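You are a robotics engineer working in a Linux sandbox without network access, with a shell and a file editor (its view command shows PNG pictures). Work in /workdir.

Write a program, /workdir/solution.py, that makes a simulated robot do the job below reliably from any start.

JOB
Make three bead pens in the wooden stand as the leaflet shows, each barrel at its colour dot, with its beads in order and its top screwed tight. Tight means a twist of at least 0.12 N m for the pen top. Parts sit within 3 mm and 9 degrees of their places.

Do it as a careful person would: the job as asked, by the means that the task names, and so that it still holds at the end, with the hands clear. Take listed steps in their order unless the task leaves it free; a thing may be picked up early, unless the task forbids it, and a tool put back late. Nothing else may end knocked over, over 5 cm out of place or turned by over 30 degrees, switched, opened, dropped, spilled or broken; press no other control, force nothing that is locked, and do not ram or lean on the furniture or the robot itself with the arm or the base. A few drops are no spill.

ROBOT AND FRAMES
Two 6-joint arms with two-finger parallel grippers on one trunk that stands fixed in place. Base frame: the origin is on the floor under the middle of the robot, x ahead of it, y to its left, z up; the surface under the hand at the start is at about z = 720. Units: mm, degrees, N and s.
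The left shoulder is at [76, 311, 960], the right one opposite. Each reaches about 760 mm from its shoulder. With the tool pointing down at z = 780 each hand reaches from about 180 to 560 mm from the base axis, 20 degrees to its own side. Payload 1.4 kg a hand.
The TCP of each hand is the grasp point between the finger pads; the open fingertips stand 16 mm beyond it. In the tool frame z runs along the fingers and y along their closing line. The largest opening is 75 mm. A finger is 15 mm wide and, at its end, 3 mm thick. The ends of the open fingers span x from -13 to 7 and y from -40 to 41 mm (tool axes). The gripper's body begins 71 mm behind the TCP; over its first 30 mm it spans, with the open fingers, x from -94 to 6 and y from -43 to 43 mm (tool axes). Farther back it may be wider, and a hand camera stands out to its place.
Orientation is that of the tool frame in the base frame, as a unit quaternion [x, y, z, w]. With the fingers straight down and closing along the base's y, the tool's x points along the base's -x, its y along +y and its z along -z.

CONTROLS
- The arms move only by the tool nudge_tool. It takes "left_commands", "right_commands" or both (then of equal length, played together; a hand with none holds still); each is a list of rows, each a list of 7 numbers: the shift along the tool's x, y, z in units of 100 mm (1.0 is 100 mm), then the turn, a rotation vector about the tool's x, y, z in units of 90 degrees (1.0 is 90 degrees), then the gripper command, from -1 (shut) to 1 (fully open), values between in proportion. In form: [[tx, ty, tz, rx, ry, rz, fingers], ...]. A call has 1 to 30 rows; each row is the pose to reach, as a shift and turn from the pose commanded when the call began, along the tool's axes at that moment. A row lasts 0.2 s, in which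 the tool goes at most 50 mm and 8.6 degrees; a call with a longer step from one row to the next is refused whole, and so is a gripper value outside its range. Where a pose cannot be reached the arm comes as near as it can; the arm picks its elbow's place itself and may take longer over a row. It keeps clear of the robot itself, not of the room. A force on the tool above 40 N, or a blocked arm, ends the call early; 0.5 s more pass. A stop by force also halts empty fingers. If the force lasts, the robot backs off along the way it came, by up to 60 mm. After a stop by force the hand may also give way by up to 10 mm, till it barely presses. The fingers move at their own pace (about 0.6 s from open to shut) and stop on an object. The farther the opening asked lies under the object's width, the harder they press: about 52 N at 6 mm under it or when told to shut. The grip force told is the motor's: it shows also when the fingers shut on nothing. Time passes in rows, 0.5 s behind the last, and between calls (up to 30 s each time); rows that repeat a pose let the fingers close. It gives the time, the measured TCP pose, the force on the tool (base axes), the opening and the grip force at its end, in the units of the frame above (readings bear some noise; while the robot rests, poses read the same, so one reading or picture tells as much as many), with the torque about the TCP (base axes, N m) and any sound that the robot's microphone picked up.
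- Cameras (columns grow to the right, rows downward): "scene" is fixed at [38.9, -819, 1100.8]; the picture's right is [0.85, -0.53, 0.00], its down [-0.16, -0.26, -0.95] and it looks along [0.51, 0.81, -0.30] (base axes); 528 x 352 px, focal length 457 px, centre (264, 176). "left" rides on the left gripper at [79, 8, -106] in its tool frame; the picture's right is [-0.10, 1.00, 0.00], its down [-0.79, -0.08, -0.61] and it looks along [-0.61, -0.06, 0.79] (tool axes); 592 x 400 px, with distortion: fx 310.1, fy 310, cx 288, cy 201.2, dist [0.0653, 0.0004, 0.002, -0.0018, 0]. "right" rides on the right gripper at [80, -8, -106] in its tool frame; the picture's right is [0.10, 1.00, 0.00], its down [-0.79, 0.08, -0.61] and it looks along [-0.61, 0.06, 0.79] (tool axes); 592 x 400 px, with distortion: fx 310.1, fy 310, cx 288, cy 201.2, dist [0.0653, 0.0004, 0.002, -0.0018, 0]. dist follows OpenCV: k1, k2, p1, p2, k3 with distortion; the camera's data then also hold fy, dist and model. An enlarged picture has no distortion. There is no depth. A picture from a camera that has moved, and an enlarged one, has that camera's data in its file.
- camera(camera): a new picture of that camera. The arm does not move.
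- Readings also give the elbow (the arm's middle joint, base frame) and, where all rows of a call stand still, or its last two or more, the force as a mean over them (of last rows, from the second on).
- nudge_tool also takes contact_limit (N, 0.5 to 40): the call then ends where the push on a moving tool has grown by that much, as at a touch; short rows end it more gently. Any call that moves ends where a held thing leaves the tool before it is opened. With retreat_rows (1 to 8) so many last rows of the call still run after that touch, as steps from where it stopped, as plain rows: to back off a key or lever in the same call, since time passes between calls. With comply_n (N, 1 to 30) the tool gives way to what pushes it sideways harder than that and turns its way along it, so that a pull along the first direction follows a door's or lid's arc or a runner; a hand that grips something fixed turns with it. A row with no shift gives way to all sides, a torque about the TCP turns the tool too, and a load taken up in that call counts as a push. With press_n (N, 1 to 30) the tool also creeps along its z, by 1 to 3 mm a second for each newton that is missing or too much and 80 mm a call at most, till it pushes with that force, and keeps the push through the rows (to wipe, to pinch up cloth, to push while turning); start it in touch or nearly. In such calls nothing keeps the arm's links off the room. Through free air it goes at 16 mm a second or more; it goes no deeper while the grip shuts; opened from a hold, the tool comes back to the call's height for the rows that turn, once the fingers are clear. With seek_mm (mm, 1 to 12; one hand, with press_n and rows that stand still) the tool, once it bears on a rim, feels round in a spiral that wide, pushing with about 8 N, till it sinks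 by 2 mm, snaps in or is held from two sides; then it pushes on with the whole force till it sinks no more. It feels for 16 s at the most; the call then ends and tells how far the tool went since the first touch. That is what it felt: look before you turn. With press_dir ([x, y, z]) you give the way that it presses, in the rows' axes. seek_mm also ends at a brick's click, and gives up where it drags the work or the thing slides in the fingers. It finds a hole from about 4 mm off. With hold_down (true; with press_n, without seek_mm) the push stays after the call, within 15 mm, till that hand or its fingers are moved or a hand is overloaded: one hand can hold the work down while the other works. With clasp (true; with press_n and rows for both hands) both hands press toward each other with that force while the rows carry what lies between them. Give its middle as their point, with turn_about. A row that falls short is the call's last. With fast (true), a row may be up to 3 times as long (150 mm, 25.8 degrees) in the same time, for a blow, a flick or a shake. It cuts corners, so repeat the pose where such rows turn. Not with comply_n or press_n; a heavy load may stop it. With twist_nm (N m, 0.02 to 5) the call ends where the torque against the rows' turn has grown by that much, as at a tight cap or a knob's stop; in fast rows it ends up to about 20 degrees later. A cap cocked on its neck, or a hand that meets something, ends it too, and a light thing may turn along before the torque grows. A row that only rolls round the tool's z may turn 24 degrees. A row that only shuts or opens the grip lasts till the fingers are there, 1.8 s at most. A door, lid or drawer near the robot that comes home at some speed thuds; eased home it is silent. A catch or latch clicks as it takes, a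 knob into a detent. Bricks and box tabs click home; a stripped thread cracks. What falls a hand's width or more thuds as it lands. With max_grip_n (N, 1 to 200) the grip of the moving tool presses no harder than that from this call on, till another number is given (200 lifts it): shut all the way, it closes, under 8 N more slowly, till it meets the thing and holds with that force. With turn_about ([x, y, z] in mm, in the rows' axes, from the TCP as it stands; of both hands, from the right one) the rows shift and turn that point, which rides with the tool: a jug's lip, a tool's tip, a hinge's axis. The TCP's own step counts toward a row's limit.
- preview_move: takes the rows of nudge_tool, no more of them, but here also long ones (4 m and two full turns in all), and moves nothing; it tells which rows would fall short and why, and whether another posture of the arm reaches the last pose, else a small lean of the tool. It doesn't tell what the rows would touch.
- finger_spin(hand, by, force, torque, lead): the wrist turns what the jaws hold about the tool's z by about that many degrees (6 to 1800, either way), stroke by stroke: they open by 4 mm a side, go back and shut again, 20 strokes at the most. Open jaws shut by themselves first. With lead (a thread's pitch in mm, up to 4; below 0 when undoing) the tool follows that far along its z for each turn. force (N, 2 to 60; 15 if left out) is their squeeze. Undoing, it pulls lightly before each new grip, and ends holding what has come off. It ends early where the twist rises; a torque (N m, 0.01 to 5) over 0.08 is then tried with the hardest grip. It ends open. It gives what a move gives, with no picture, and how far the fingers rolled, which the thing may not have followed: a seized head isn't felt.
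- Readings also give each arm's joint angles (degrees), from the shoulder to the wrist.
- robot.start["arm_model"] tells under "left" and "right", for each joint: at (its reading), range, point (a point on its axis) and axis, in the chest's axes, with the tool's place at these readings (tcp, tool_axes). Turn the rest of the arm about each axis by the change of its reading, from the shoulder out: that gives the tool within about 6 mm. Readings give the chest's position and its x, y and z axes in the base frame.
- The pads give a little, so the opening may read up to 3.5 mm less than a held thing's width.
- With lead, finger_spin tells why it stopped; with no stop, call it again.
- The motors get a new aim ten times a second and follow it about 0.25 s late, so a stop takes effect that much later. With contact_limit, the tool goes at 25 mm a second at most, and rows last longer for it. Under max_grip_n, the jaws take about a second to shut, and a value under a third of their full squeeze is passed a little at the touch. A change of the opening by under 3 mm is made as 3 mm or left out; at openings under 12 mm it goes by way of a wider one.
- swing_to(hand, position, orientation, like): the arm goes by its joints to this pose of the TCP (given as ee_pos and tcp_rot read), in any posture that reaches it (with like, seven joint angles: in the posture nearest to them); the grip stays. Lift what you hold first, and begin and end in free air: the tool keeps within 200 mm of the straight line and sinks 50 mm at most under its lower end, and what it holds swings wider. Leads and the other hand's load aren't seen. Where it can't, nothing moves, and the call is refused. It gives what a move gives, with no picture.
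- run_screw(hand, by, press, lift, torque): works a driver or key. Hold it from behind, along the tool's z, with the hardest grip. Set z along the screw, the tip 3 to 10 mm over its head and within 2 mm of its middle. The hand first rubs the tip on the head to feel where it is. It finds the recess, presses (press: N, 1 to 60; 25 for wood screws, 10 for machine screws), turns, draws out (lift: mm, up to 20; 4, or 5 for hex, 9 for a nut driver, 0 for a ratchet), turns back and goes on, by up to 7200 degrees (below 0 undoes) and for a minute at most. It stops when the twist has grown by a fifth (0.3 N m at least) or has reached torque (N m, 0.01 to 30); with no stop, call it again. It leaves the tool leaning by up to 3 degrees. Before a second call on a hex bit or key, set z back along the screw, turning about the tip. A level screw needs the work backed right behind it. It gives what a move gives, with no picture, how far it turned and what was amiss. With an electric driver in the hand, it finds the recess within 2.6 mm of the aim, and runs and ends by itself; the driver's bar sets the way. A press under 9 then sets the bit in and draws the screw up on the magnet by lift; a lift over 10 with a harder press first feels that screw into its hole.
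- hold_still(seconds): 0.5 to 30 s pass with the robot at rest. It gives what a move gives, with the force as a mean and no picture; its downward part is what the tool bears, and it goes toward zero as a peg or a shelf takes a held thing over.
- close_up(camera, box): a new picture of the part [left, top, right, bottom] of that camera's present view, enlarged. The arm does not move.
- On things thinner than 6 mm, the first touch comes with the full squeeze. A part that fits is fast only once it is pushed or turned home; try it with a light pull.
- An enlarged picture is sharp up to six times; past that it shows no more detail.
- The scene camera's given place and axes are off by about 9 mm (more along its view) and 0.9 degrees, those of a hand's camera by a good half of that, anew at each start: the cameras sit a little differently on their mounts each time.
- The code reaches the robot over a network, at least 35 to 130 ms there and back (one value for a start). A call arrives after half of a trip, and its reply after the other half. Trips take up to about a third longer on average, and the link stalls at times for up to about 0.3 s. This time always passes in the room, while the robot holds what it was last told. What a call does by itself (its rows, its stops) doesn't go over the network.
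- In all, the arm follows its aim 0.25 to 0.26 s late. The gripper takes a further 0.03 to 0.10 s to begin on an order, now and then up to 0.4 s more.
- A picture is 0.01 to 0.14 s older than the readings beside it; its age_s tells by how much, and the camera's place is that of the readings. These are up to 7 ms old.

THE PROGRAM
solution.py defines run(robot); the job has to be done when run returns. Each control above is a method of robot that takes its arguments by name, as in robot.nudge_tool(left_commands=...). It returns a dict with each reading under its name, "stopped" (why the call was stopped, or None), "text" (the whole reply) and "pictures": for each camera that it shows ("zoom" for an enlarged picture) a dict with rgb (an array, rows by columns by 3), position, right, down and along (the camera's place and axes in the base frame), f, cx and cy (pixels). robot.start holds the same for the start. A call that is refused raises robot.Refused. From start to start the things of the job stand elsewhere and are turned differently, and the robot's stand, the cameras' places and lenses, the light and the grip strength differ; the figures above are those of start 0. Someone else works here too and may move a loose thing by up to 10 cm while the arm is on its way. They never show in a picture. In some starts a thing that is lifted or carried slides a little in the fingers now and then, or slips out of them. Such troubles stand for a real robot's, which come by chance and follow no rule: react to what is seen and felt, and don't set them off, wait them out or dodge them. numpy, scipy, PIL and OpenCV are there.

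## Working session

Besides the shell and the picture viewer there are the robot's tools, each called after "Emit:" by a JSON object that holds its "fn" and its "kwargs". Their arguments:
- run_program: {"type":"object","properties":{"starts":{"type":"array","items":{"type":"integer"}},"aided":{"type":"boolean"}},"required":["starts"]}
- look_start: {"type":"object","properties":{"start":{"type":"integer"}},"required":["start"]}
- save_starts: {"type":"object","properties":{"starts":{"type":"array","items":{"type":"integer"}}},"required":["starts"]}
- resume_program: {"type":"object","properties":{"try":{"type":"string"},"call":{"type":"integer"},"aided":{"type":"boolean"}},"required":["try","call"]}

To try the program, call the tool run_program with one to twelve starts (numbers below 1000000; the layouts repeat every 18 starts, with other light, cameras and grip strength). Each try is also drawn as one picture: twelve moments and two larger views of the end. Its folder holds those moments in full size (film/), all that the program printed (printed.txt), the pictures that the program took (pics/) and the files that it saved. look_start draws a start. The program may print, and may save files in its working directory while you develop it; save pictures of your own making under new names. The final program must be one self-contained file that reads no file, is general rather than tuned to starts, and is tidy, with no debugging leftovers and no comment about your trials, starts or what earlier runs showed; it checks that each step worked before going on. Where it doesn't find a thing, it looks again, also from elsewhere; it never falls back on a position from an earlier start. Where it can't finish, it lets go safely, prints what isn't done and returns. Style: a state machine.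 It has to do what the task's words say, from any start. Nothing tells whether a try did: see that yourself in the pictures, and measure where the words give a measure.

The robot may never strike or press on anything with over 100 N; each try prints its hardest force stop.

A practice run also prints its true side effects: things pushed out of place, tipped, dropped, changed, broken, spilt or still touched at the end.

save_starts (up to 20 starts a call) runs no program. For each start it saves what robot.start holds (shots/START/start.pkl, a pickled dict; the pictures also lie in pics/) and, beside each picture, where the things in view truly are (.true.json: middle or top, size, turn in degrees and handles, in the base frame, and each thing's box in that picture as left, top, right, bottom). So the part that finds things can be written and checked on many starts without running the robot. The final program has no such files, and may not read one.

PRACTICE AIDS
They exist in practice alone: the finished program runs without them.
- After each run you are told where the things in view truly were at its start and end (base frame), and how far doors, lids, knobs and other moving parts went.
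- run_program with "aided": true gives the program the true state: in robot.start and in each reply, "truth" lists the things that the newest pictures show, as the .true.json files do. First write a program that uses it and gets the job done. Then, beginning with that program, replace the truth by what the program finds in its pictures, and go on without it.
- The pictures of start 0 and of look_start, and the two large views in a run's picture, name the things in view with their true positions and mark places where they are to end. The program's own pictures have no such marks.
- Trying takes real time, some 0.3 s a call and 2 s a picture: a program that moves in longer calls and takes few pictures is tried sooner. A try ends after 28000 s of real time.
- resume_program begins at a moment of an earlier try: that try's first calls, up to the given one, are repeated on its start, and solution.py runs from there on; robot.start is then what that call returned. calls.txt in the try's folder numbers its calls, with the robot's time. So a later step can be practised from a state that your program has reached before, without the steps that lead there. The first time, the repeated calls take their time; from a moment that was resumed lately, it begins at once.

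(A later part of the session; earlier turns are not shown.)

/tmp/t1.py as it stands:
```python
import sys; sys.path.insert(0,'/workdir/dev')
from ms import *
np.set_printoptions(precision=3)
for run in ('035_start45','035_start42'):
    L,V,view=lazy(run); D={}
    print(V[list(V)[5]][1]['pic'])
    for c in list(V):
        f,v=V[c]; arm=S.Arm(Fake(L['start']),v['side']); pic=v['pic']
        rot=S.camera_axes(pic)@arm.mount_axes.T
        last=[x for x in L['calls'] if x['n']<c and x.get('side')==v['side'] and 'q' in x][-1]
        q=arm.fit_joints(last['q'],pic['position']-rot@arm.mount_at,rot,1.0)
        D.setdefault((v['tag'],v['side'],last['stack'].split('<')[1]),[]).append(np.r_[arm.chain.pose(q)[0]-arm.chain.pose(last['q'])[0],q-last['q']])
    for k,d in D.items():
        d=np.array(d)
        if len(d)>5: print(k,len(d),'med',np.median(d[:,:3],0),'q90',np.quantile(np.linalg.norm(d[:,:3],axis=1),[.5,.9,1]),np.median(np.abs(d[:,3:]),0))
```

```bash
cd /workdir; cat src/60_survey.py src/80_job.py
```

```text
# ---------------------------------------------------------------- looking round

# Where the cameras look: a point of the board's left half, the hand's swing and tilt, and the distance.
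STATIONS = ((-155, 330, 0, 0, 280), (10, 320, -15, 15, 260), (0, 90, 15, 20, 270), (-150, 100, 25, 0, 280),
            (-15, 0, -15, 35, 240))
FAR_STATIONS = ((110, 40, -40, 15, 260), (140, 230, 0, 20, 280), (80, 450, 0, 15, 280), (-110, 520, 10, 0, 280),
                (-170, 230, -30, 0, 230), (-90, 20, -40, 0, 230))


class Scout:
    """Moves the cameras about, and keeps the room and the calibration up with what they show."""

    def __init__(self, robot):
        self.arms = [Arm(robot, side) for side in ("left", "right")]
        self.room = Room(self.arms)
        self.calibration = Calibration(self.arms)
        self.held = None
        self.tips = []
        self.views, self.visited = [], []

    # ---- moving

    def travel(self, arm, p, yaw, tilt, hands_gap=20.0):
        load = self.held.load if self.held and self.held.arm is arm else ()
        for _ in range(2):
            if not arm.in_step:
                arm.resync()
            if arm.follow(self.room.way_to(arm, p, yaw, tilt, load, hands_gap)):
                return
        raise Trouble("the %s arm did not get through" % arm.side)

    def park(self, arm):
        home = np.array([255.0, 410.0 * arm.sign, 960.0])
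        if np.linalg.norm(arm.pose()[0] - home) > 25:
            self.travel(arm, home, 20.0 * arm.sign, 5.0)

    def face(self, arm, target, yaw, tilt, distance, **wishes):
        """Brings an arm's camera to bear on a target; tells whether it could."""
        for pose in itertools.islice(self.room.viewpoints(arm, target, yaw, tilt, distance, **wishes), 3):
            try:
                self.travel(arm, *pose)
                return True
            except Trouble:
                continue
        return False

    def azimuth(self, arm, point):
        return heading(point - arm.chain.base)

    # ---- the first survey

    def measure_fingers(self, arm):
        """Notes where the open fingertips show, until they have been seen well twice."""
        if sum(seen.view.arm is arm for seen in self.tips) < 4:
            view = arm.look(2.4, at=arm.locate(HEEL))
            pair = [fingertip(view, side, arm.width) for side in (-1, 1)]
            if all(pair):
                self.tips += pair

    def find_stand(self):
        """Sets the board's rough place from the first sockets that a wide picture shows."""
        views, found = [], []
        for x, y, tilt in ((290, 200, 8), (350, 150, 20), (240, 150, 0), (380, 300, 20)):
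            for arm in self.arms:
                arm.opening = FULL_OPENING
                at = np.array([x, y * arm.sign, 960.0])
                self.travel(arm, at, -20.0 * arm.sign, tilt)
                views.append(arm.look())
                arm.white = mat_colour([view for view in views if view.arm is arm])
                self.measure_fingers(arm)
                found += sockets(views[-1])
            if len(found) >= 2:
                break
        else:
            raise Trouble("the stand is not to be seen")
        offsets = {colour + " socket": (1 - k) * SOCKET_PITCH for k, colour in enumerate(LEAFLET)}
        self.room.origin = np.median([seen.anchor * [1, 1, 0] - [0, offsets[seen.kind], 0] for seen in found], 0)
        return views

    def sweep(self, arm, stations):
        """Pictures of an arm's half of the board, in postures like those of its work."""
        views = []
        self.park(self.room.other(arm))
        for x, y, swing, tilt, distance in stations:
            target = self.room.on_board([x, y * arm.sign, STAND_TOP_Z + 5])
            if self.face(arm, target, self.azimuth(arm, target) + swing * arm.sign, tilt, distance):
                views += [arm.look()] + [arm.look(2.4, centre=np.array([column, 0])) for column in (172, 412)]
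                self.measure_fingers(arm)
        return views

    def survey(self):
        views = self.find_stand()
        for arm in self.arms:
            views += self.sweep(arm, STATIONS)
            arm.white = mat_colour([view for view in views if view.arm is arm and view.f < 400])
        self.calibrate(views)
        self.list_barrels(views)
        self.views, self.visited = views, [part.centre for part in self.room.parts]
        for kind in KINDS:
            self.follow_leads(kind)

    def calibrate(self, views):
        """Calibrates on the things that are one of a kind, then on all sockets and upright beads."""
        seen = [one for view in views for one in sockets(view) + upright_beads(view)]
        single = [one for one in seen if sum(one.kind in layers for layers in LEAFLET.values()) < 2]
        for chosen, apart, leeway in ((single, np.inf, 2.0), (seen, 7.0, 0.3)):
            self.calibration = Calibration(self.arms)
            for one in self.tips:
                self.calibration.add(one, noise=0.12)
            groups = self.group(chosen, apart)
            marks = [self.mark(group, leeway) for group in groups]
            self.room.pens = []
            for colour in LEAFLET:
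                own = [mark for mark, group in zip(marks, groups) if group[0].kind == colour + " socket"]
                if not own:
                    raise Trouble("the %s dot is not to be seen" % colour)
                self.room.pens.append(Pen(colour, own[0]))
            row = sorted((pen.socket for pen in self.room.pens), key=lambda mark: mark.at[1])
            self.calibration.spans = [(a, b, SOCKET_PITCH) for a, b in zip(row, row[1:])]
            self.calibration.solve(12)
            self.room.align()
            for view in views:
                view.place()
        self.room.parts = []
        for mark, group in zip(marks, groups):
            kind = group[0].kind
            if len(group) > 1 and self.missing(kind) > 0:
                self.room.parts.append(Part(kind, mark, KINDS[kind][0].mouth, UP))

    def resting(self, seen):
        """Where the anchor of something seen is, given that it rests on the mat or on the table."""
        at = seen.view.on_level(seen.pixel, seen.anchor[2])
        if seen.kind in KINDS and self.room.off_mat(at) > 3:
            return seen.view.on_level(seen.pixel, seen.anchor[2] - MAT_Z + TABLE_Z)
        return at

    def group(self, seen, apart):
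        """Sorts sightings into groups that show the same thing, the best seen first."""
        groups = []
        for one in sorted(seen, key=lambda one: -one.score):
            for group in groups:
                if group[0].kind == one.kind and np.linalg.norm(self.resting(group[0]) - self.resting(one)) < apart:
                    group.append(one)
                    break
            else:
                groups.append([one])
        return sorted(groups, key=lambda group: -sum(one.score for one in group))

    def mark(self, group, leeway):
        """A new mark for a group of sightings, which go into the calibration."""
        at = np.median([self.resting(one) for one in group], 0)
        at[2] = self.resting(group[0])[2]
        mark = Mark(at, 4.0 if group[0].kind in KINDS and abs(self.room.off_mat(at) - 3) < 4 else leeway)
        for one in group:
            self.calibration.add(one, mark, 0.3 + 0.3 / one.view.scale(at))
        return mark

    def list_barrels(self, views):
        neck = self.room.on_board(RACK + (BARREL_LENGTH - COLLAR) * UP)
        seen = [one for view in views if view.shows(neck, -60) for one in barrels_near(view, neck)]
        self.room.barrels = []
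        for colour in (pen.colour for pen in self.room.pens if not pen.seated):
            for group in self.group([one for one in seen if one.kind == colour + " barrel"], 7.0)[:1]:
                self.room.barrels.append(Part(colour, self.mark(group, 1.5), axis=UP, barrel=True))
        self.calibration.solve(2)

    def find_barrel(self, colour):
        """The barrel of a colour; the rack is looked at anew if it is not listed."""
        if all(barrel.kind != colour for barrel in self.room.barrels):
            neck = self.room.on_board(RACK + (BARREL_LENGTH - COLLAR) * UP)
            self.list_barrels(self.surroundings(neck, 30))
        for barrel in self.room.barrels:
            if barrel.kind == colour:
                return barrel
        raise Trouble("the %s barrel is not to be found" % colour)

    def find_pens(self):
        """Looks whether the stand has been moved, and if so notes where its sockets are now."""
        views = self.surroundings(self.room.origin + STAND_TOP_Z * UP, 30)
        for pen in self.room.pens:
            if pen.seated:
                anchor, seen = pen.neck, [barrel_near(view, pen.colour, pen.neck, 40) for view in views]
            else:
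                anchor = pen.socket.at
                seen = [one for view in views for one in sockets(view) if one.kind == pen.colour + " socket"]
            planes = [plane for one in seen if one for plane in one.view.planes(one.pixel)]
            if len(planes) > 2:
                shift = (meeting(planes, anchor, (50, 50, 2)) - anchor) * [1, 1, 0]
                dbg('pen moved', pen.colour, shift)
                if np.linalg.norm(shift) > 5:
                    pen.socket = Mark(pen.socket.at + shift, pen.socket.leeway)
        self.room.align()

    # ---- finding beads and tops

    def listed(self, kind):
        return [part for part in self.room.parts if part.kind == kind]

    def missing(self, kind):
        """How many parts of a kind the pens still need beyond those that are listed."""
        return sum(LEAFLET[pen.colour][pen.layers:].count(kind) for pen in self.room.pens) - len(self.listed(kind))

    def nearer_arm(self, point):
        return self.arms[int(point[1] < 0)]

    def follow_leads(self, kind):
        """Studies the likeliest new places that the latest views show, until no part of a kind is missing."""
        if self.missing(kind) <= 0:
            return
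        seen, rest = [], KINDS[kind][0].height / 2
        for view in self.views:
            view.place()
            places = view.on_level(view.project(likely_places(view, kind)), MAT_Z + rest)
            seen += filter(None, (part_near(view, kind, at, 6) for at in places[self.room.gaps(places) > 0]))
        places = [np.median([self.resting(one) for one in group], 0) for group in self.group(seen, 7.0)]
        fresh = (at for at in places if all(np.linalg.norm(at - old) > 10 for old in self.visited))
        for at in itertools.islice(fresh, self.missing(kind) + 3):
            if self.missing(kind) > 0:
                self.study(kind, at)

    def study(self, kind, at):
        """Looks closely at a place and lists the part that lies there, with the way it lies."""
        arm, shape, sightings, looks = self.nearer_arm(at), KINDS[kind][0], [], 0
        self.visited.append(at)
        self.park(self.room.other(arm))
        for swing in (0, 55, -55, 100, -100):
            if looks - len(sightings) == 2 or len(sightings) == 3:
                break
            if not self.face(arm, at, self.azimuth(arm, at) + swing, 5, 200, sway=(30, 45, 60)):
                continue
            view, looks = arm.look(4, at=at), looks + 1
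            for bead in upright_beads(view):
                if bead.score > 0.5 and np.linalg.norm(self.resting(bead) - at) < 14:
                    dbg('study upright', kind, bead.kind, bead.score)
                    return self.enter([bead], KINDS[bead.kind][0].mouth, UP)
            seen = part_near(view, kind, view.on_level(view.project(at), MAT_Z + shape.height / 2), 9)
            dbg('study', kind, at, seen and seen.score)
            if seen:
                sightings.append(seen)
                at = self.resting(seen)
        if sightings:
            axis, score = resting_axis(sightings, shape)
            if score > (0.47 if len(sightings) > 1 else 0.58):
                self.enter(sightings, 0.0, axis)

    def enter(self, sightings, rise, axis):
        """Lists a part in place of any other that was thought to be there."""
        part = Part(sightings[0].kind, self.mark(sightings, 0.7), rise, axis, heading(axis))
        self.calibration.solve(2)
        self.room.parts = [old for old in self.room.parts if np.linalg.norm(old.centre - part.centre) > 9] + [part]

    def surroundings(self, at, tilt=0):
        """Wide pictures of the table round a point."""
        arm, views = self.room.other(self.held.arm) if self.held else self.nearer_arm(at), []
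        self.park(self.room.other(arm))
        for swing in (-25, 25):
            if self.face(arm, at, self.azimuth(arm, at) + swing, tilt, 300):
                views.append(arm.look())
        return views

    def search(self, kind, views):
        self.views, self.visited = views, [part.centre for part in self.room.parts]
        self.follow_leads(kind)

    def look_near(self, kind, last_seen):
        """Looks for a missing part at and round the place where it was last seen."""
        at = last_seen * [1, 1, 0] + (self.room.floor(last_seen) + 7) * UP
        if self.room.gaps(at) > 0:
            self.study(kind, at)
        if self.missing(kind) > 0:
            self.search(kind, self.surroundings(at))

    def look_everywhere(self, kind):
        """Looks ever farther afield until a part of this kind is listed; tells whether it is."""
        for stations, arm in itertools.product((STATIONS, FAR_STATIONS), self.arms):
            self.search(kind, self.sweep(arm, stations))
            if self.listed(kind):
                return True
        return False

    def confirm(self, part, view):
        """Checks in a close view that a part still lies as listed, and refines its place."""
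        beads = [bead for bead in upright_beads(view) if bead.kind == part.kind] if part.rise else []
        seen = min(beads, key=lambda bead: np.linalg.norm(bead.anchor - part.mark.at), default=None)
        if seen is None or np.linalg.norm(self.resting(seen) - part.mark.at) > 10:
            patch = Patch(view, part.centre, (22, 22))
            shift, score, _ = fit_outline(patch, part.centre, part.shape, 7, part.axis)
            gap = colour_gap(body_colour(patch, shift, 0.4 * part.shape.width), KINDS[part.kind][1])
            dbg('confirm by outline', part.kind, score, gap)
            if score < 0.36 or gap > 0.6:
                raise Trouble("the %s part is not where it was" % part.kind)
            at = view.on_level(patch.pixel(shift), part.centre[2]) + part.rise * UP
            seen = Seen(part.kind, view, view.project(at), at, score)
        at = view.on_level(seen.pixel, part.mark.at[2])
        dbg('confirm', part.kind, seen.score, at - part.mark.at)
        if np.linalg.norm(at - part.mark.at) > 4:
            part.mark = Mark(at, part.mark.leeway)
        self.calibration.add(seen, part.mark, 0.2)
        self.calibration.solve(2)
        view.place()
        part.facing = fit_outline(Patch(view, part.centre), part.centre, part.shape, 2.0, part.axis)[2]

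# ---------------------------------------------------------------- the job, as a state machine

MOST_SETBACKS = 10


class Job(Worker):
    """Each state is a method that returns the next state; any trouble leads to the state recover."""

    def __init__(self, robot):
        super().__init__(robot)
        self.faults = (Trouble, robot.Refused)
        self.pen = self.kind = self.part = self.stance = None
        self.last_seen = self.failed = None
        self.tally = Counter()
        self.given_up = []

    def run(self):
        state = self.look_round
        while state:
            try:
                dbg('STATE', state.__name__, self.pen and self.pen.colour, self.kind, max(arm.reply['time_s'] for arm in self.arms))
                HOOK(self, state)
                state = state()
            except self.faults as trouble:
                print("Trouble:", trouble)
                dbg('TROUBLE', trouble)
                self.failed = state.__name__
                self.tally[self.pen, self.kind] += 1
                state = self.recover if self.setbacks < MOST_SETBACKS + 4 else self.finish

    @property
    def setbacks(self):
        """How often the present step has been held up."""
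        return self.tally[self.pen, self.kind]

    def in_turn(self, *choices):
        """The first choice at first, and the next one after each setback."""
        return choices[self.setbacks % len(choices)]

    def look_round(self):
        self.survey()
        return self.choose

    def choose(self):
        """Goes by the leaflet: the barrels, the beads layer by layer, the tops, and then the screwing."""
        pens = [pen for pen in self.room.pens if not pen.tight and pen not in self.given_up]
        if not pens:
            return self.finish
        self.pen = min(pens, key=lambda pen: pen.seated + pen.layers)
        self.kind = self.pen.due
        if self.setbacks >= MOST_SETBACKS:
            return self.give_up
        if self.kind is None:
            return self.screw
        if self.kind == "barrel":
            return self.fetch_barrel
        return self.fetch if self.listed(self.kind) else self.search_table

    def search_table(self):
        """Looks all over the table for a part of the kind that is due."""
        if not self.look_everywhere(self.kind):
            self.tally[self.pen, self.kind] += 3
            raise Trouble("no %s part is to be found" % self.kind)
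        return self.fetch

    def look_again(self):
        """Finds out what has become of a bead or top that is no longer where it was listed."""
        self.room.parts = [part for part in self.room.parts if part is not self.part]
        self.look_near(self.kind, self.last_seen)
        return self.choose

    def fetch_barrel(self):
        self.part = self.find_barrel(self.pen.colour)
        grip = barrel_grip(self.room, self.part, self.pen)
        if not grip:
            raise Trouble("the %s barrel is out of reach" % self.pen.colour)
        self.park(self.room.other(grip.arm))
        self.take_barrel(self.part, grip)
        return self.place

    def fetch(self):
        """Takes the handiest part of the kind that is due; one that lies badly is first moved."""
        plans = [(plan_grip(self.room, part, self.pen), part) for part in self.listed(self.kind)]
        grip, self.part = min(plans, key=lambda plan: plan[0].cost if plan[0] else np.inf)
        self.last_seen = self.part.centre
        for again in (False, True):
            if grip is None:
                raise Trouble("the %s part is out of reach" % self.kind)
            dbg('grip', self.kind, grip.direct, grip.arm.side, self.part.centre, grip.yaw, grip.tilt, grip.last_tilt, grip.cost)
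            self.room.tried.append(grip)
            self.park(self.room.other(grip.arm))
            self.confirm(self.part, self.reach_for(self.part, grip))
            if again or self.part.suits(grip.yaw):
                break
            self.room.tried.pop()
            grip = plan_grip(self.room, self.part, self.pen)
        self.take(self.part, grip)
        return self.place if grip.direct else self.move

    def move(self):
        """Puts the held part down where it can be taken better."""
        self.last_seen = self.set_down(self.pen)
        self.tally[self.pen, self.kind] += 1
        return self.look_again

    def place(self):
        self.last_seen = self.pen.socket.at
        self.held.tries += 1
        if self.kind == "barrel":
            self.seat(self.pen, self.in_turn(105, 75, 125, 55))
        else:
            self.thread(self.pen, self.in_turn(58, 58, 70, 48))
        return self.check

    def check(self):
        """Looks whether the part has come to its place."""
        pen = self.pen
        if not self.has_layer(pen, pen.layers if pen.seated else -1, self.watcher):
            raise Trouble("the %s part is not on the %s pen" % (self.kind, pen.colour))
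        pen.layers += pen.seated
        pen.seated = True
        return self.choose

    def screw(self):
        choices = stances(self.room, self.pen)
        if not choices:
            raise Trouble("the hands cannot both reach the %s pen" % self.pen.colour)
        stance = choices[min(self.setbacks // 2 * 3, len(choices) - 1)]
        dbg('stance', stance.holder.side, stance.yaw, stance.tilt, stance.first, stance.last)
        self.park(stance.turner)
        self.stance = stance
        self.hold_barrel(self.pen, stance, self.in_turn(2.0, 5.0, 0.0))
        self.tighten(self.pen, stance)
        return self.leave

    def leave(self):
        stance, self.stance = self.stance, None
        self.leave_pen(stance)
        if self.pen.tight and not self.has_layer(self.pen, 4):
            self.pen.tight = False
            raise Trouble("the %s pen does not stand complete" % self.pen.colour)
        return self.choose if self.pen.tight else self.inspect

    def recover(self):
        """Takes the hands away from the work, and decides how to go on."""
        if self.pen is None:
            return self.look_round
        if self.stance:
            return self.leave
        if self.held:
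            self.held.arm.shift(25 * UP, pace=5)
            if self.held.lost:
                self.last_seen, self.held = self.held.arm.pose()[0], None
        if self.failed in ("check", "leave") or (self.failed == "place" and self.setbacks > 1):
            return self.inspect
        return self.resume

    def inspect(self):
        """Looks whether the stand has been moved, or the pen has lost its last part."""
        self.find_pens()
        if self.pen.layers and not self.has_layer(self.pen, self.pen.layers - 1):
            self.pen.layers -= 1
            self.pen.turned = self.pen.excess = 0.0
        return self.resume

    def resume(self):
        """Tries the step again, with a new grip if the old one is in doubt."""
        held = self.held
        if not held:
            return self.look_again if self.kind in KINDS and self.failed != "search_table" else self.choose
        if self.setbacks >= MOST_SETBACKS:
            return self.give_up
        sound = held.grip.direct and held.tries < 2 and not held.shifted and self.kind == self.pen.due
        return self.place if held.part.barrel or sound else self.move

    def give_up(self):
        """Leaves a pen unfinished, with nothing in the hands, and goes on with the others."""
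        if self.held and self.held.part.barrel:
            self.put_back()
        elif self.held:
            self.set_down(self.pen)
        self.given_up.append(self.pen)
        return self.choose

    def finish(self):
        for arm in self.arms:
            try:
                self.park(arm)
            except self.faults:
                print("The %s hand could not be taken home." % arm.side)
        done = [pen.colour for pen in self.room.pens if pen.tight]
        for colour in LEAFLET:
            if colour not in done:
                print("Not done: the %s pen." % colour)


def run(robot):
    Job(robot).run()
```

```bash
cd /workdir; cat src/70_work.py
```

```text
# ---------------------------------------------------------------- the steps of the work

@dataclass
class Held:
    """A part in a hand, with its middle (a barrel: its foot) and its axis in the tool's frame."""
    arm: Arm
    part: Part
    grip: Grip
    centre: np.ndarray
    axis: np.ndarray
    width: float
    tries: int = 0

    def __post_init__(self):
        self.taken_at = self.centre

    @property
    def shifted(self):
        return np.linalg.norm(self.centre - self.taken_at) > 3.5

    @property
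    def bore(self):
        """Where the bore of a bead or top begins."""
        return self.centre - self.part.shape.height / 2 * self.axis

    @property
    def skin(self):
        """Points that span a bead or top and the ends of the fingers on it."""
        return np.vstack([self.centre + self.part.shape.hull() @ frame(self.axis).T, *finger_ends(self.width)])

    @property
    def load(self):
        """Balls (x, y, z, radius) that fill the part."""
        if not self.part.barrel:
            return [np.r_[self.centre, 9]]
        return [np.r_[self.centre + length * self.axis, 5] for length in range(5, 140, 10)]

    @property
    def lost(self):
        return self.arm.width < self.width - 4

    @property
    def upright_tilt(self):
        """The tool's tilt at which the part stands upright."""
        return np.degrees(np.arctan2(-self.axis[0], -self.axis[2]))

    def lowest(self, tilt):
        """The point under the part's middle that is level with whatever reaches lowest at a tilt."""
        up = attitude(0, tilt)[2]
        return self.centre + up * ((self.skin - self.centre) @ up).min()


@dataclass
class Sight:
    """A rod's tip as the watching hand sees it, and by how much that hand sees the other off its readings."""
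    tip: np.ndarray
    offset: np.ndarray
    known: bool = False

    @property
    def target(self):
        """The tip for the hand that holds the part."""
        return self.tip - self.offset


class Worker(Scout):
    """Takes parts and builds the pens."""

    def __init__(self, robot):
        super().__init__(robot)
        self.watcher = None

    # ---- taking a bead or a top

    def reach_for(self, part, grip):
        """Opens the hand over a part and looks at it from there."""
        grip.arm.opening = jaws_for(part.shape)
        self.travel(grip.arm, grip.p + 45 * UP, grip.yaw, grip.tilt)
        return grip.arm.look(3.5, at=part.centre)

    def straddle(self, part, grip):
        """Sets the open fingers down on both sides of a part; gives its middle in the tool's frame."""
        arm = grip.arm
        goal = pinch_poses(self.room, part, np.array([grip.yaw]), np.array([grip.tilt]))[0][0]
        wanted = grip.rot.T @ (part.centre - goal)
        corner = HEEL - [TIP_WIDTH * (grip.tilt < 0), 0, 0]
        landing = goal + grip.rot @ corner
        arm.go((goal + 20 * UP, grip.yaw, grip.tilt), pace=12)
        arm.hover(landing - 2.5 * UP, grip.rot, corner, 8, 1.2)
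        landed = landing
        for attempt in range(4):
            arm.touch_down(corner, min(landing[2], landed[2]))
            landed = arm.locate(corner)
            centre = part.centre + np.clip(landed[2] - landing[2] - 0.8, -7, 3) * UP
            view = arm.look(4, at=centre)
            patch = Patch(view, centre, detail=6.0)
            shift, score, _ = fit_outline(patch, centre, part.shape, 5, part.axis)
            dbg('low', part.kind, score, shift, centre[2] - part.centre[2])
            if score < 0.35:
                break
            p, rot = arm.pose()
            point = rot.T @ (meeting(view.planes(patch.pixel(shift)), centre, (5, 5, 0.6)) - p)
            miss = rot @ (point - wanted) * [1, 1, 0]
            dbg('  miss', turn(UP, -grip.yaw) @ miss)
            ahead, leeway = miss @ level(grip.yaw), 0.25 * attempt
            if -2.5 - leeway < ahead < (1.5 if part.shape is FLAT else 2.5) + leeway and np.linalg.norm(miss) < 3.5:
                return point * [1, 0, 1]
            arm.dip(-5, corner)
            arm.hover(landed + miss, grip.rot, corner, 3, 1.0, 1.5)
        arm.shift(45 * UP)
        raise Trouble("the %s part did not come between the fingers" % part.kind)

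    def take(self, part, grip):
        arm = grip.arm
        centre = self.straddle(part, grip)
        arm.grip(0, max_grip_n=22)
        held = Held(arm, part, grip, centre, arm.pose()[1].T @ part.axis, arm.width)
        dbg('grip', arm.width, arm.squeeze)
        if abs(arm.width - part.shape.width + 1) > 3.5:
            self.let_go(arm, part.shape)
            raise Trouble("the fingers did not close on the %s part" % part.kind)
        self.held = held
        self.room.parts.remove(part)
        arm.shift(10 * UP, pace=4)
        arm.shift(35 * UP)
        self.check_hold()

    def check_hold(self):
        if self.held.lost:
            raise Trouble("the %s part slipped out" % self.held.part.kind)

    def let_go(self, arm, shape):
        arm.grip(jaws_for(shape))
        arm.shift(12 * UP, pace=5)
        arm.shift(35 * UP)

    def set_down(self, pen):
        """Puts the held bead or top on a free spot of the mat; gives where its middle should be."""
        held, arm, shape = self.held, self.held.arm, self.held.part.shape
        (spot, yaw), tilt = free_spot(self.room, held, pen), held.grip.last_tilt
        rot = attitude(yaw, tilt)
        lowest = held.lowest(tilt)
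        dbg('set down', spot, yaw, tilt, rot @ held.axis, lowest - held.centre)
        self.park(self.room.other(arm))
        self.travel(arm, spot + 40 * UP - rot @ lowest, yaw, tilt)
        self.check_hold()
        arm.go((spot + 12 * UP - rot @ lowest, yaw, tilt), pace=8)
        arm.touch_down(lowest, spot[2])
        centre = arm.locate(held.centre) * [1, 1, 0] + (spot[2] + shape.height / 2) * UP
        dbg('  down', arm.locate(lowest) - spot, arm.force, arm.width)
        self.held = None
        self.let_go(arm, shape)
        return centre

    # ---- barrels

    def take_barrel(self, barrel, grip):
        arm = grip.arm
        arm.opening = 32
        self.travel(arm, grip.p + 15 * UP - 40 * level(grip.yaw), grip.yaw, grip.tilt)
        view = arm.look(3, at=barrel.mark.at - 10 * UP)
        seen = barrel_near(view, barrel.kind, barrel.mark.at, 14)
        if not seen:
            self.room.barrels.remove(barrel)
            raise Trouble("the %s barrel is not where it was" % barrel.kind)
        self.calibration.add(seen, barrel.mark, 0.3)
        self.calibration.solve(2)
        view.place()
        neck = meeting(view.planes(seen.pixel), barrel.mark.at)
        goal = neck - BARREL_GRIP * UP
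        arm.go((goal, grip.yaw, grip.tilt), pace=8)
        arm.settle(goal, grip.rot, across=1.0, along=2.0)
        arm.grip(0, max_grip_n=200)
        dbg('barrel', barrel.kind, arm.side, grip.yaw, grip.tilt, arm.pose()[0] - goal, arm.width, arm.squeeze)
        if not 6 < arm.width < 11:
            arm.grip(32)
            arm.shift(15 * UP - 40 * level(grip.yaw))
            raise Trouble("the fingers did not close on the %s barrel" % barrel.kind)
        p, rot = arm.pose()
        foot = neck - (BARREL_LENGTH - COLLAR) * UP
        self.held = Held(arm, barrel, grip, rot.T @ (foot - p), rot.T @ UP, arm.width)
        self.room.barrels.remove(barrel)
        arm.shift(50 * UP, pace=6)
        self.check_hold()

    def measure_barrel(self, pen):
        """Finds where the held barrel is, as against its socket, and how it leans."""
        held, arm, mouth = self.held, self.held.arm, pen.socket.at
        p, rot = arm.pose()
        axis = rot @ held.axis
        end = p + rot @ held.centre + NIB * axis
        views = arm.look(2, at=end + 10 * UP), self.room.other(arm).look(3, at=end - 8 * UP)
        own, side = seen = [barrel_near(view, pen.colour, end, 16, axis, np.arange(-20, 21.0)) for view in views]
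        patch = Patch(views[1], mouth, (26, 26))
        place, depth = hole_in(patch, mouth, SOCKET_RADIUS, 12)
        dbg('  foot', place, depth, [s and round(s.score, 2) for s in seen])
        if not all(seen) or depth < 0.4:
            raise Trouble("the %s barrel is not to be seen over its socket" % pen.colour)
        end = meeting(views[0].planes(own.pixel)[:1] + moved(views[1].planes(side.pixel), mouth - patch.room(place)), end)
        axis = unit(meeting([(unit(np.cross(one.view.ray(one.pixel), one.axis)), 0 * UP) for one in seen], axis))
        dbg('  in hand', rot.T @ (end - NIB * axis - p) - held.centre, axis * 57, 'off', end - NIB * axis - mouth)
        held.centre, held.axis = rot.T @ (end - NIB * axis - p), rot.T @ axis
        return Seen("socket", views[1], patch.pixel(place), mouth, depth)

    def seat(self, pen, swing):
        """Lets the held barrel down into its socket."""
        held, arm, mouth, yaw = self.held, self.held.arm, pen.socket.at, self.held.grip.last_yaw
        rot = attitude(yaw, held.upright_tilt)
        self.travel(arm, mouth + 25 * UP - rot @ held.centre, yaw, held.upright_tilt)
        self.check_hold()
        self.watch(arm, mouth + 20 * UP, yaw, pen, swing)
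        for _ in range(3):
            for _ in range(2):
                socket = self.measure_barrel(pen)
                arm.hover(mouth, attitude(yaw, held.upright_tilt), held.centre, 6, 1.0)
                self.check_hold()
            sunk = arm.sink(arm.locate(held.centre)[2] - mouth[2] + 26, held.centre, patience=2)
            depth = mouth[2] - arm.locate(held.centre)[2]
            dbg(' sunk', sunk, depth, arm.force)
            self.check_hold()
            if depth > NIB + 2:
                break
            arm.dip(-depth - 16, held.centre)
        else:
            raise Trouble("the %s barrel does not go into its socket" % pen.colour)
        self.leave_barrel()
        self.calibration.add(socket, pen.socket, 0.4)
        self.calibration.solve(2)

    def put_back(self):
        """Lets the held barrel down into the rack where it stood."""
        held, arm, yaw = self.held, self.held.arm, self.held.grip.yaw
        rot, mouth = attitude(yaw, held.upright_tilt), held.part.mark.at * [1, 1, 0] + RACK_TOP_Z * UP
        self.park(self.room.other(arm))
        self.travel(arm, mouth + 25 * UP - rot @ held.centre, yaw, held.upright_tilt)
        arm.hover(mouth, rot, held.centre, 6, 1.0)
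        arm.sink(26, held.centre)
        self.leave_barrel()
        self.room.barrels.append(held.part)

    def leave_barrel(self):
        arm, self.held = self.held.arm, None
        arm.grip(16)
        arm.grip(30)
        arm.shift(-35 * level(arm.yaw))

    # ---- threading

    def watch(self, arm, target, yaw, pen, swing):
        """Brings the other hand's camera to look at a point of a pen, swung round from an arm's heading."""
        self.watcher = self.room.other(arm)
        if not self.face(self.watcher, target, yaw + swing * arm.sign, 48, 250, ignore=[pen], sway=(30, 18, 70)):
            raise Trouble("no place to watch the %s pen from" % pen.colour)

    def rod_planes(self, pen, view, tip, cover, reach):
        """The planes in which a view shows a rod's tip; the points of cover span what may hide it."""
        drops = np.arange(0, 40, 0.5)
        clear = beyond(rim(view.project(cover)), view.project(tip - drops[:, None] * UP)) / view.scale(tip)
        covered = drops[clear < 1.5].max(initial=0)
        bare = pen.tip[2] - pen.filled(pen.layers)[2]
        planes = []
        if bare - covered < 10:
            centre = pen.filled(pen.layers - 1) + tip - pen.tip
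            patch = Patch(view, centre, (24, 30), 5.0)
            shift, score = fit_pair(patch, [hull + tip - pen.tip for hull in pen.hulls(pen.layers - 1)], reach)
            dbg('  bead below', score, shift)
            if score > 0.42:
                tip, reach = tip + patch.room(shift) - centre, 2
                planes = view.planes(view.project(tip))
        if bare - covered > 3.5:
            seen = rod_near(view, tip - covered * UP, min(bare - covered - 1, 22), reach, end=not covered)
            dbg('  rod', view.arm.side, seen and seen.score, covered, seen and planes and np.array([n @ (view.at + view.ray(seen.pixel) * np.linalg.norm(tip - view.at) - a) for n, a in planes]))
            if seen:
                planes[:1 if covered else 2] = view.planes(seen.pixel)[:1 if covered else 2]
        return planes

    def find_held(self, own, side):
        """Finds the held part by its own hand's picture and one from the side; gives the offset between them."""
        held, arm, shape = self.held, self.held.arm, self.held.part.shape
        p, rot = arm.pose()
        centre, axis = p + rot @ held.taken_at, rot @ held.axis
        patch = Patch(own, centre, detail=6.0)
        shift, score, _ = fit_outline(patch, centre, shape, 7, axis)
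        centre = meeting(own.planes(patch.pixel(shift)), centre, (2, 2, 2))
        held.centre = rot.T @ (centre - p)
        if score < 0.42:
            raise Trouble("the %s part has turned in the fingers" % held.part.kind)
        patch = Patch(side, centre, (34, 34), 5.0)
        found, fingers, cover = fingers_near(patch, p, rot, arm.width, rim(patch.flat(centre + shape.hull())))
        if fingers < 0.4:
            raise Trouble("the %s hand is not to be seen from the side" % arm.side)
        ray = unit(centre - own.at)
        slide = DEPTH_DOUBT * patch.flat(centre + ray)
        weight = np.linalg.inv(np.outer(slide, slide) + 0.6 ** 2 * np.eye(2))
        shift, arc = arc_near(patch, patch.room(found), shape, axis, cover, weight)
        dbg('  held own %.2f fingers %.2f' % (score, fingers), found, 'arc %.2f' % arc, shift, 'depth %.1f' % (DEPTH_DOUBT * slide @ weight @ shift))
        if arc > 0.9:
            centre, found = centre + DEPTH_DOUBT * (slide @ weight @ shift) * ray, found + shift
        held.centre = rot.T @ (centre - p)
        return patch.room(found) - patch.room(patch.flat(centre))

    def measure(self, pen, sight):
        """Finds the held part and the rod's tip in both hands' pictures; gives the way from the tip to the bore."""
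        held, arm = self.held, self.held.arm
        middle = (arm.locate(held.centre) + sight.target - 6 * UP) / 2
        own, side = arm.look(3.2, at=middle), self.watcher.look(3.8, at=middle + sight.offset + 3 * UP)
        sight.offset = self.find_held(own, side)
        p, rot = arm.pose()
        cover, reach = p + held.skin @ rot.T, 4 if sight.known else 11
        across = self.rod_planes(pen, side, sight.tip, cover + sight.offset + (not sight.known) * 10 * UP, reach)
        if across:
            sight.tip = meeting(across, sight.tip)
        along = moved(self.rod_planes(pen, own, sight.target, cover, reach), sight.offset)
        if along:
            sight.tip = meeting(across + along[:1], sight.tip)
        dbg('  measure', sight.offset, 'hold', held.centre - held.taken_at, 'tip', sight.tip - pen.tip, 'rel', arm.locate(held.bore) - sight.target, 'res', np.array([normal @ (sight.tip - at) for normal, at in along[1:]]))
        RES[:] = [normal @ (sight.tip - at) for normal, at in along[1:]]
        agreed = all(abs(normal @ (sight.tip - at)) < 3 for normal, at in along)
        if not sight.known and not (across and along and agreed):
            raise Trouble("the rod of the %s pen is not to be seen" % pen.colour)
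        sight.known = True
        return arm.locate(held.bore) - sight.target

    def line_up(self, pen, rot, sight):
        """Brings the held part's bore over a rod's tip."""
        held, arm = self.held, self.held.arm
        for attempt in range(6):
            out = self.measure(pen, sight)
            miss = np.linalg.norm(out + (out[2] + 0.5) * arm.arc(held.bore))
            if 1.0 < out[2] < 8 and miss < 0.5 + 0.2 * attempt:
                return
            ok = arm.hover(sight.target - 0.5 * UP, rot, held.bore, 5.5, 0.45, 1.5)
            dbg('  hover', ok, 'was %.1f' % miss)
            self.check_hold()
        raise Trouble("the %s part does not come over the rod of the %s pen" % (held.part.kind, pen.colour))

    def thread(self, pen, swing):
        """Puts the held bead or top on a pen's rod, and lets go once the rod is seen to be in it."""
        held, arm, shape, tilt = self.held, self.held.arm, self.held.part.shape, self.held.upright_tilt
        depth, enough = (5.5, 1.5) if shape is CAP else (11.0, 6.0)
        yaw = threading_yaws(self.room, arm, pen, [tilt])[tilt][0]
        rot, sight = attitude(yaw, tilt), Sight(pen.tip, np.zeros(3))
        self.travel(arm, pen.tip + 30 * UP - rot @ held.bore, yaw, tilt)
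        self.check_hold()
        arm.hover(pen.tip, rot, held.bore, 13, 3.0, 3.0)
        self.watch(arm, pen.tip, yaw, pen, swing)
        self.line_up(pen, rot, sight)
        ok = arm.sink(arm.locate(held.bore)[2] - sight.target[2] + depth, held.bore, patience=2)
        dbg(' sunk', ok, arm.force)
        self.check_hold()
        out = self.measure(pen, sight)
        if np.hypot(*out[:2]) > 3.0 or out[2] > -enough:
            raise Trouble("the %s part does not go on the %s pen" % (held.part.kind, pen.colour))
        arm.grip(jaws_for(shape) + 2)
        self.held = None
        arm.shift(30 * UP - 15 * level(yaw))

    @staticmethod
    def shows_layer(view, pen, layer):
        """Whether a view shows the part of a layer in its place; the barrel is layer -1."""
        if layer < 0:
            return barrel_near(view, pen.colour, pen.neck, 11) is not None
        shape, colour = KINDS[LEAFLET[pen.colour][layer]]
        patch = Patch(view, pen.middle(layer), (24, 36), 5.0)
        place, _ = fit_pair(patch, pen.hulls(layer), 11)
        shift, score, _ = fit_outline(patch, patch.room(place), shape, 1.5)
        gap = colour_gap(body_colour(patch, place + shift, 0.4 * shape.width), colour)
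        dbg('check', LEAFLET[pen.colour][layer], score, place, 'gap', gap)
        return score > 0.38 and gap < 0.45

    def has_layer(self, pen, layer, watcher=None):
        """Looks for the part of a layer on its pen: with a camera that is watching, and then from elsewhere."""
        middle = pen.filled(max(layer, 0))
        if watcher and self.shows_layer(watcher.look(3.5, at=middle), pen, layer):
            return True
        for swing, arm in itertools.product((-40, 10), self.arms):
            self.park(self.room.other(arm))
            if self.face(arm, middle, self.azimuth(arm, middle) + swing * arm.sign, 45, 220, ignore=[pen]):
                if self.shows_layer(arm.look(3.5, at=middle), pen, layer):
                    return True
        return False

    # ---- screwing

    def hold_barrel(self, pen, stance, deeper):
        """Grips a pen's barrel between the stand and its first bead."""
        arm, rot = stance.holder, attitude(stance.yaw, HOLD_TILT)
        arm.opening = 30
        self.travel(arm, pen.waist + 6 * UP - 24 * level(stance.yaw) - rot @ HOLD_POINT, stance.yaw, HOLD_TILT)
        view = arm.look(3, at=pen.neck - 10 * UP)
        neck = barrel_near(view, pen.colour, pen.neck, 14)
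        if not neck:
            raise Trouble("the %s barrel is not to be seen" % pen.colour)
        shift = meeting(view.planes(neck.pixel), pen.neck, (4, 4, 4)) - pen.neck
        waist = pen.waist + np.r_[shift[:2], np.clip(shift[2], -6, 0)] + deeper * level(stance.yaw)
        arm.go((waist + 4 * UP - rot @ HOLD_POINT, stance.yaw, HOLD_TILT), pace=5)
        ok = arm.settle(waist, rot, HOLD_POINT, across=0.8, along=1.2)
        arm.grip(0, max_grip_n=200)
        dbg('holder', 'waist', waist - pen.waist, ok, arm.locate(HOLD_POINT) - waist, arm.width, arm.squeeze, arm.force)
        if not 7.5 < arm.width < 10.5:
            raise Trouble("the fingers did not close on the %s barrel" % pen.colour)

    def find_top(self, pen, stance):
        """Where the top's middle is, as seen from the ends and the middle of the turning hand's stroke."""
        arm, planes, above = stance.turner, [], pen.crown + 22 * UP
        arm.opening = TURN_OPENING
        start = above - attitude(stance.last, stance.tilt) @ stance.point
        self.travel(arm, start, stance.last, stance.tilt, hands_gap=0)
        arm.wary = True
        for yaw in (stance.last, stance.first, (stance.first + stance.last) / 2):
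            arm.pivot(above, stance.point, yaw, stance.tilt)
            view = arm.look(3.5, at=pen.crown)
            patch = Patch(view, pen.crown, (24, 24), 5.0)
            shift, score, _ = fit_outline(patch, pen.crown, CAP, 11)
            dbg('  top', score, shift)
            if score > 0.48:
                planes += view.planes(patch.pixel(shift))
        if len(planes) < 4:
            raise Trouble("the top of the %s pen is not to be seen" % pen.colour)
        centre = meeting(planes, pen.crown, (4, 4, 2))
        dbg('  centre', centre - pen.crown, [round(n @ (centre - at), 1) for n, at in planes])
        return centre

    def stroke(self, stance, centre, bias, opening):
        """Turns the open hand back round a top, and then on at this opening; gives the turn and its last twist."""
        arm = stance.turner
        stance.first = arm.pivot(centre + bias, stance.point, stance.first, stance.tilt, opening=TURN_OPENING)
        bias += 0.5 * np.clip(centre - arm.locate(stance.point), -3, 3)
        if stance.first - stance.last < 18:
            raise Trouble("the %s hand has no room to turn" % arm.side)
        arm.settle(centre, attitude(stance.first, stance.tilt), stance.point, across=2.0, along=1.6, tries=6)
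        start = arm.yaw
        was = arm.locate(stance.point) - centre
        stance.last = arm.pivot(centre, stance.point, stance.last, stance.tilt, opening=opening, max_grip_n=200)
        dbg('stroke', was, arm.locate(stance.point) - centre, '%.0f M %.2f w %.1f' % (wrap(start - arm.yaw), arm.twist(centre), arm.width), arm.force, stance.first, stance.last, [l[:80] for l in arm.reply['text'].split('\n') if not l.startswith(('left','right','chest','time'))])
        result = wrap(start - arm.yaw), arm.twist(centre)
        STATE(arm)
        return result

    def tighten(self, pen, stance):
        """Turns a top stroke by stroke, until it has time and again taken more than the twist asked for."""
        arm, bias, limit = stance.turner, np.zeros(3), max(MOST_TURN, pen.turned + 400)
        centre = self.find_top(pen, stance)
        arm.hover(centre, attitude(arm.yaw, stance.tilt), stance.point, 0, 1.5, 2.0)
        idle = np.mean([self.stroke(stance, centre, bias, TURN_OPENING)[1] for _ in range(3)])
        while pen.excess < EXCESS:
            if pen.turned > limit:
                raise Trouble("the top of the %s pen does not get tight" % pen.colour)
            if pen.excess > 0:
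                stance.first = min(stance.first, stance.last + SHORT_STROKE)
            turned, twist = self.stroke(stance, centre, bias, 0)
            if abs(arm.width - CAP.width + 1) > 2:
                raise Trouble("the fingers did not stay on the top of the %s pen" % pen.colour)
            pen.turned += max(turned, 10)
            pen.excess = max(pen.excess + np.clip(twist - idle - TIGHT, -0.03, 0.05), 0)
            if pen.excess == 0:
                centre = centre - THREAD_PITCH * turned / 360 * UP
        pen.tight = True

    def leave_pen(self, stance):
        """Takes both hands off a pen."""
        turner, holder = stance.turner, stance.holder
        if turner.wary:
            turner.grip(TURN_OPENING)
            turner.shift(40 * UP)
            turner.wary = False
        holder.grip(24)
        holder.shift(6 * UP - 30 * level(holder.yaw), pace=6)
        for arm in (turner, holder):
            self.park(arm)
```

```bash
cd /workdir; cat dev/hooks.py dev/r3.py dev/ed.py b.sh dev/t1.py dev/ms.py
```

```text
import pickle,time,os,io
np.set_printoptions(precision=2,suppress=True,linewidth=160)
VIEWS=[]; CALLS=[]; TAG=['']; ARMS={}
_vi=View.__init__
def _vinit(self,arm,q,picture):
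    _vi(self,arm,q,picture)
    VIEWS.append(dict(side=arm.side,q=q.copy(),errors=arm.errors.copy(),white=arm.white.copy(),width=arm.width,pic={k:v for k,v in picture.items() if k!='rgb'},t=arm.reply['time_s'],tag=caller(),call=COUNT[0]))
View.__init__=_vinit
COUNT=[0]
_rd=Arm.read
def _read(self,reply):
    _rd(self,reply); p,rot=self.pose()
    if CALLS: CALLS[-1].update(side=self.side,p=p,yt=np.array(yaw_and_tilt(rot)),q=self.q.copy(),aim=self.aim.copy(),aimp=self.true_pose(self.aim)[0],force=self.force,torque=np.array(reply[self.side+'_ft_torque']),w=self.width,sq=self.squeeze)
Arm.read=_read
class Proxy:
    def __init__(s,robot): s._r=robot; s.start=robot.start; s.Refused=robot.Refused
    def __getattr__(s,name):
        f=getattr(s._r,name)
        def g(**k):
            COUNT[0]+=1
            fr=sys._getframe(1); st=[]
            while fr and len(st)<5: st.append(fr.f_code.co_name); fr=fr.f_back
            e=dict(n=COUNT[0],name=name,tag=TAG[0],stack='<'.join(st),rows=len(k.get('left_commands',k.get('right_commands',[])))); CALLS.append(e)
            r=f(**k)
            e.update(t=r.get('time_s'),stopped=r.get('stopped'),notes=[l for l in r['text'].split('\n') if not l.startswith(('left_','right_','time_s','chest'))][:4] if name not in('close_up','camera') else [],truth=r.get('truth'))
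            return r
        return g
import sys
def save_log(robot,**more):
    pickle.dump(dict(views=VIEWS,calls=CALLS,start=START[0],**more),open('log.pkl','wb'))
START=[None]
def wrap_robot(robot):
    START[0]=robot.start; return Proxy(robot)
def _names(): return {id(v):k for k,v in globals().items() if isinstance(v,(type,Shape)) and getattr(v,'__module__','')==View.__module__}
def snap(obj,label=''):
    names=_names()
    class P(pickle.Pickler):
        def persistent_id(s,o):
            if isinstance(o,Proxy): return 'robot'
            if isinstance(o,type) and o.__name__=='Refused': return 'refused'
            if isinstance(o,np.ndarray) and o.ndim==3 and o.dtype==np.uint8: return 'none'
            return names.get(id(o))
    with open('snap_%d.pkl'%COUNT[0],'wb') as f: P(f,4).dump((obj,COUNT[0],START[0]))
    if label: print('snap',COUNT[0],label)
def unsnap(robot,path):
    class U(pickle.Unpickler):
        def persistent_load(s,k): return robot if k=='robot' else robot.Refused if k=='refused' else None if k=='none' else globals()[k]
        def find_class(s,m,n): return robot.Refused if n.endswith('Refused') else super().find_class(m,n)
    obj,COUNT[0],START[0]=U(open(path,'rb')).load(); return obj
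def show(arm,tag=''):
    p,rot=arm.pose(); r=arm.reply
    print(tag,r['time_s'],arm.side[0],p,np.array(yaw_and_tilt(rot)),'F',arm.force,'w',arm.width,arm.squeeze,r['stopped'] or '')
def tell(robot,name,near,tag=''):
    for cam in ('left','right','scene'):
        T=robot.camera(camera=cam).get('truth') or []
        c=[t for t in T if name in t['name'] and np.linalg.norm(np.array(t['centre'])-near)<35]
        if c: break
    print('  truth',tag,[(t['name'],t['centre'],t['tilt'],t['yaw']) for t in c])
def resume(robot):
    import glob
    for f in sorted(glob.glob('/workdir/runs/*/snap_*.pkl'),key=os.path.getmtime)[::-1][:60]:
        try: obj=unsnap(robot,f)
        except Exception as e: continue
        if all(np.abs(np.array(robot.start[a.side+'_joint angles'])[JOINTS]-a.q).max()<0.6 for a in obj.arms) and abs(max(a.reply['time_s'] for a in obj.arms)-robot.start['time_s'])<3:
            print('resumed',f); return obj
    raise SystemExit('no snapshot')
DBG=[]
def dbg(*a):
    TAG[0]=' '.join(str(x) for x in a[:2] if isinstance(x,str))
    line='%4d '%COUNT[0]+' '.join('%.2f'%x if isinstance(x,(float,np.floating)) else str(np.round(x,1)) if isinstance(x,np.ndarray) else str(x) for x in a)
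    open('dbg.txt','a').write(line+'\n')
def caller():
    fr=sys._getframe(2)
    while fr.f_code.co_name in('look','<listcomp>','<genexpr>','_vinit'): fr=fr.f_back
    return fr.f_code.co_name
def STATE(arm):
    if 'truth' not in arm.reply: return
    v=arm.look(4,at=arm.locate(HEEL)-20*UP); T=CALLS[-1]['truth'] or []; p=arm.locate(HEEL)
    c=[t for t in T if np.linalg.norm(np.array(t['centre'])[:2]-p[:2])<20 and ('top' in t['name'] or 'barrel' in t['name'])]
    dbg('  st',[(t['name'][4],t['centre'],t['foot_top_z'],t['yaw']) for t in c])
def HOOK(job,state): pass
SHORT=0
RES=[]; FULL=[0.7]

class Abort(Exception): pass
TROUBLES=[0]; SHORT=0; LIMIT=10
def HOOK(job,state):
    n=state.__name__
    if n=='choose': snap(job); save_log(job.arms[0].robot)
    if n=='recover': TROUBLES[0]+=1
    if TROUBLES[0]>LIMIT or COUNT[0]>2200: raise Abort('too many troubles')
def run(robot):
    robot=wrap_robot(robot)
    try: Job(robot).run()
    except Abort as e: print('ABORT',e)
    finally: save_log(robot)
def sub(p,pairs):
    p='/workdir/src/'+p; s=open(p).read()
    for a,b in pairs:
        assert s.count(a)==1,(p,a,s.count(a))
        s=s.replace(a,b)
    open(p,'w').write(s)
def between(p,start,end,new):
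    p='/workdir/src/'+p; s=open(p).read(); a=s.index(start); b=s.index(end,a) if end else len(s)
    open(p,'w').write(s[:a]+new+s[b:])
#!/bin/bash
cd /workdir; cat src/[0-8]*.py "$@" > solution.py; python3 -m py_compile solution.py
from ms import *
ims=[]
for run,n in (('039_start85',108),('039_start85',117),('039_start85',135)):
    L,V,view=lazy(run); j=before(run,n); v=view(n); print([(b.kind,b.mark.at) for b in j.room.barrels], j.room.on_board(S.RACK), v.tag)
    b=[b for b in j.room.barrels if b.kind=='pink']; at=np.array([453,-220,805.])
    for full in (0.7,0.3):
        S.FULL[0]=full; s=S.barrel_near(v,'pink',at,14); print(s and s.score)
    patch=S.Patch(v,at,(30,48),4.0); ims.append(draw(patch,(np.zeros(2),(255,0,0))))
    like=S.likeness(patch.blurred(0.2),S.KINDS['pink'][1],0.05,0.3); ims.append(np.uint8(np.dstack([like]*3)*255))
sheet(ims,4)
from sn import *
import cv2
def lazy(run):
    L=pickle.load(open('/workdir/runs/%s/log.pkl'%run,'rb'))
    files=sorted(glob.glob('/workdir/runs/%s/pics/*_zoom.png'%run),key=lambda f:int(os.path.basename(f).split('_')[0]))[-len(L['views']):]
    for pic in L['start']['pictures'].values():
        if pic['rgb'] is None: pic['rgb']=np.zeros((400,592,3),np.uint8)
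    V={v['call']:(f,v) for f,v in zip(files,L['views'])}
    def view(call):
        f,v=V[call]; arm=S.Arm(Fake(L['start']),v['side']); arm.errors=v['errors']; arm.white=v['white']; arm.q=v['q']; arm.width=v['width']
        w=S.View(arm,v['q'],dict(v['pic'],rgb=np.array(Image.open(f).convert('RGB')))); w.tag=v['tag']; w.call=call; return w
    return L,V,view
def before(run,call):
    f=max((f for f in glob.glob('/workdir/runs/%s/snap_*.pkl'%run) if int(re.findall(r'(\d+)\.pkl',f)[0])<=call),key=lambda f:int(re.findall(r'(\d+)\.pkl',f)[0]))
    return S.unsnap(Fake(None),f)
def draw(patch,*sets,scale=1):
    im=np.uint8(np.clip(patch.image*200,0,255)).copy()
    im=cv2.resize(im,None,fx=scale,fy=scale,interpolation=cv2.INTER_LINEAR)
    for pts,col in sets:
        for p in np.atleast_2d(pts):
            c=(patch.middle+p*[1,-1]*patch.detail+.5)*scale; cv2.circle(im,(int(c[0]),int(c[1])),1,col,-1)
    return im
def sheet(ims,cols,name='/tmp/m.png'):
    h=max(i.shape[0] for i in ims); w=max(i.shape[1] for i in ims); W=np.zeros((h*((len(ims)+cols-1)//cols),w*min(cols,len(ims)),3),np.uint8)
    for k,i in enumerate(ims): W[k//cols*h:k//cols*h+i.shape[0],k%cols*w:k%cols*w+i.shape[1]]=i
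    Image.fromarray(W).save(name)
def label(im,t): cv2.putText(im,t,(2,12),0,0.42,(255,0,0),1); return im
if __name__=='__main__':
    run='035_start36'; L,V,view=lazy(run); ims=[]
    for n in (456,466,472):
        own,side=view(n),view(n+1); j=before(run,n); pen=j.room.pens[2]; arm=own.arm
        p,rot=arm.pose(); centre=p+rot@(S.pinch_points(7,20.)+[-1,0,0])
        patch=S.Patch(side,centre,(30,30),6.0)
        shift,score,outline=S.finger_near(patch,p,rot,arm.width,10); off=patch.room(shift)-centre
        tip=pen.tip+[2.6,2.1,-2]; seen=S.rod_near(side,tip,20,8)
        print(n,shift,score,off,seen.score,side.at,centre, S.yaw_and_tilt(rot))
        ims.append(draw(patch,(outline,(255,0,0)),(patch.flat(tip),(0,0,255)),(patch.flat(side.at+side.ray(seen.pixel)*200),(0,255,0)),(S.rim(patch.flat(centre+off+S.ROUND.hull()))[0],(255,255,0))))
        patch=S.Patch(own,centre,(30,30),6.0)
        ims.append(draw(patch,(patch.flat(p+S.finger_points(arm.width)@rot.T),(255,0,0)),(patch.flat(tip-off),(0,0,255)),(S.rim(patch.flat(centre+S.ROUND.hull()))[0],(255,255,0))))
    sheet(ims,4)
```

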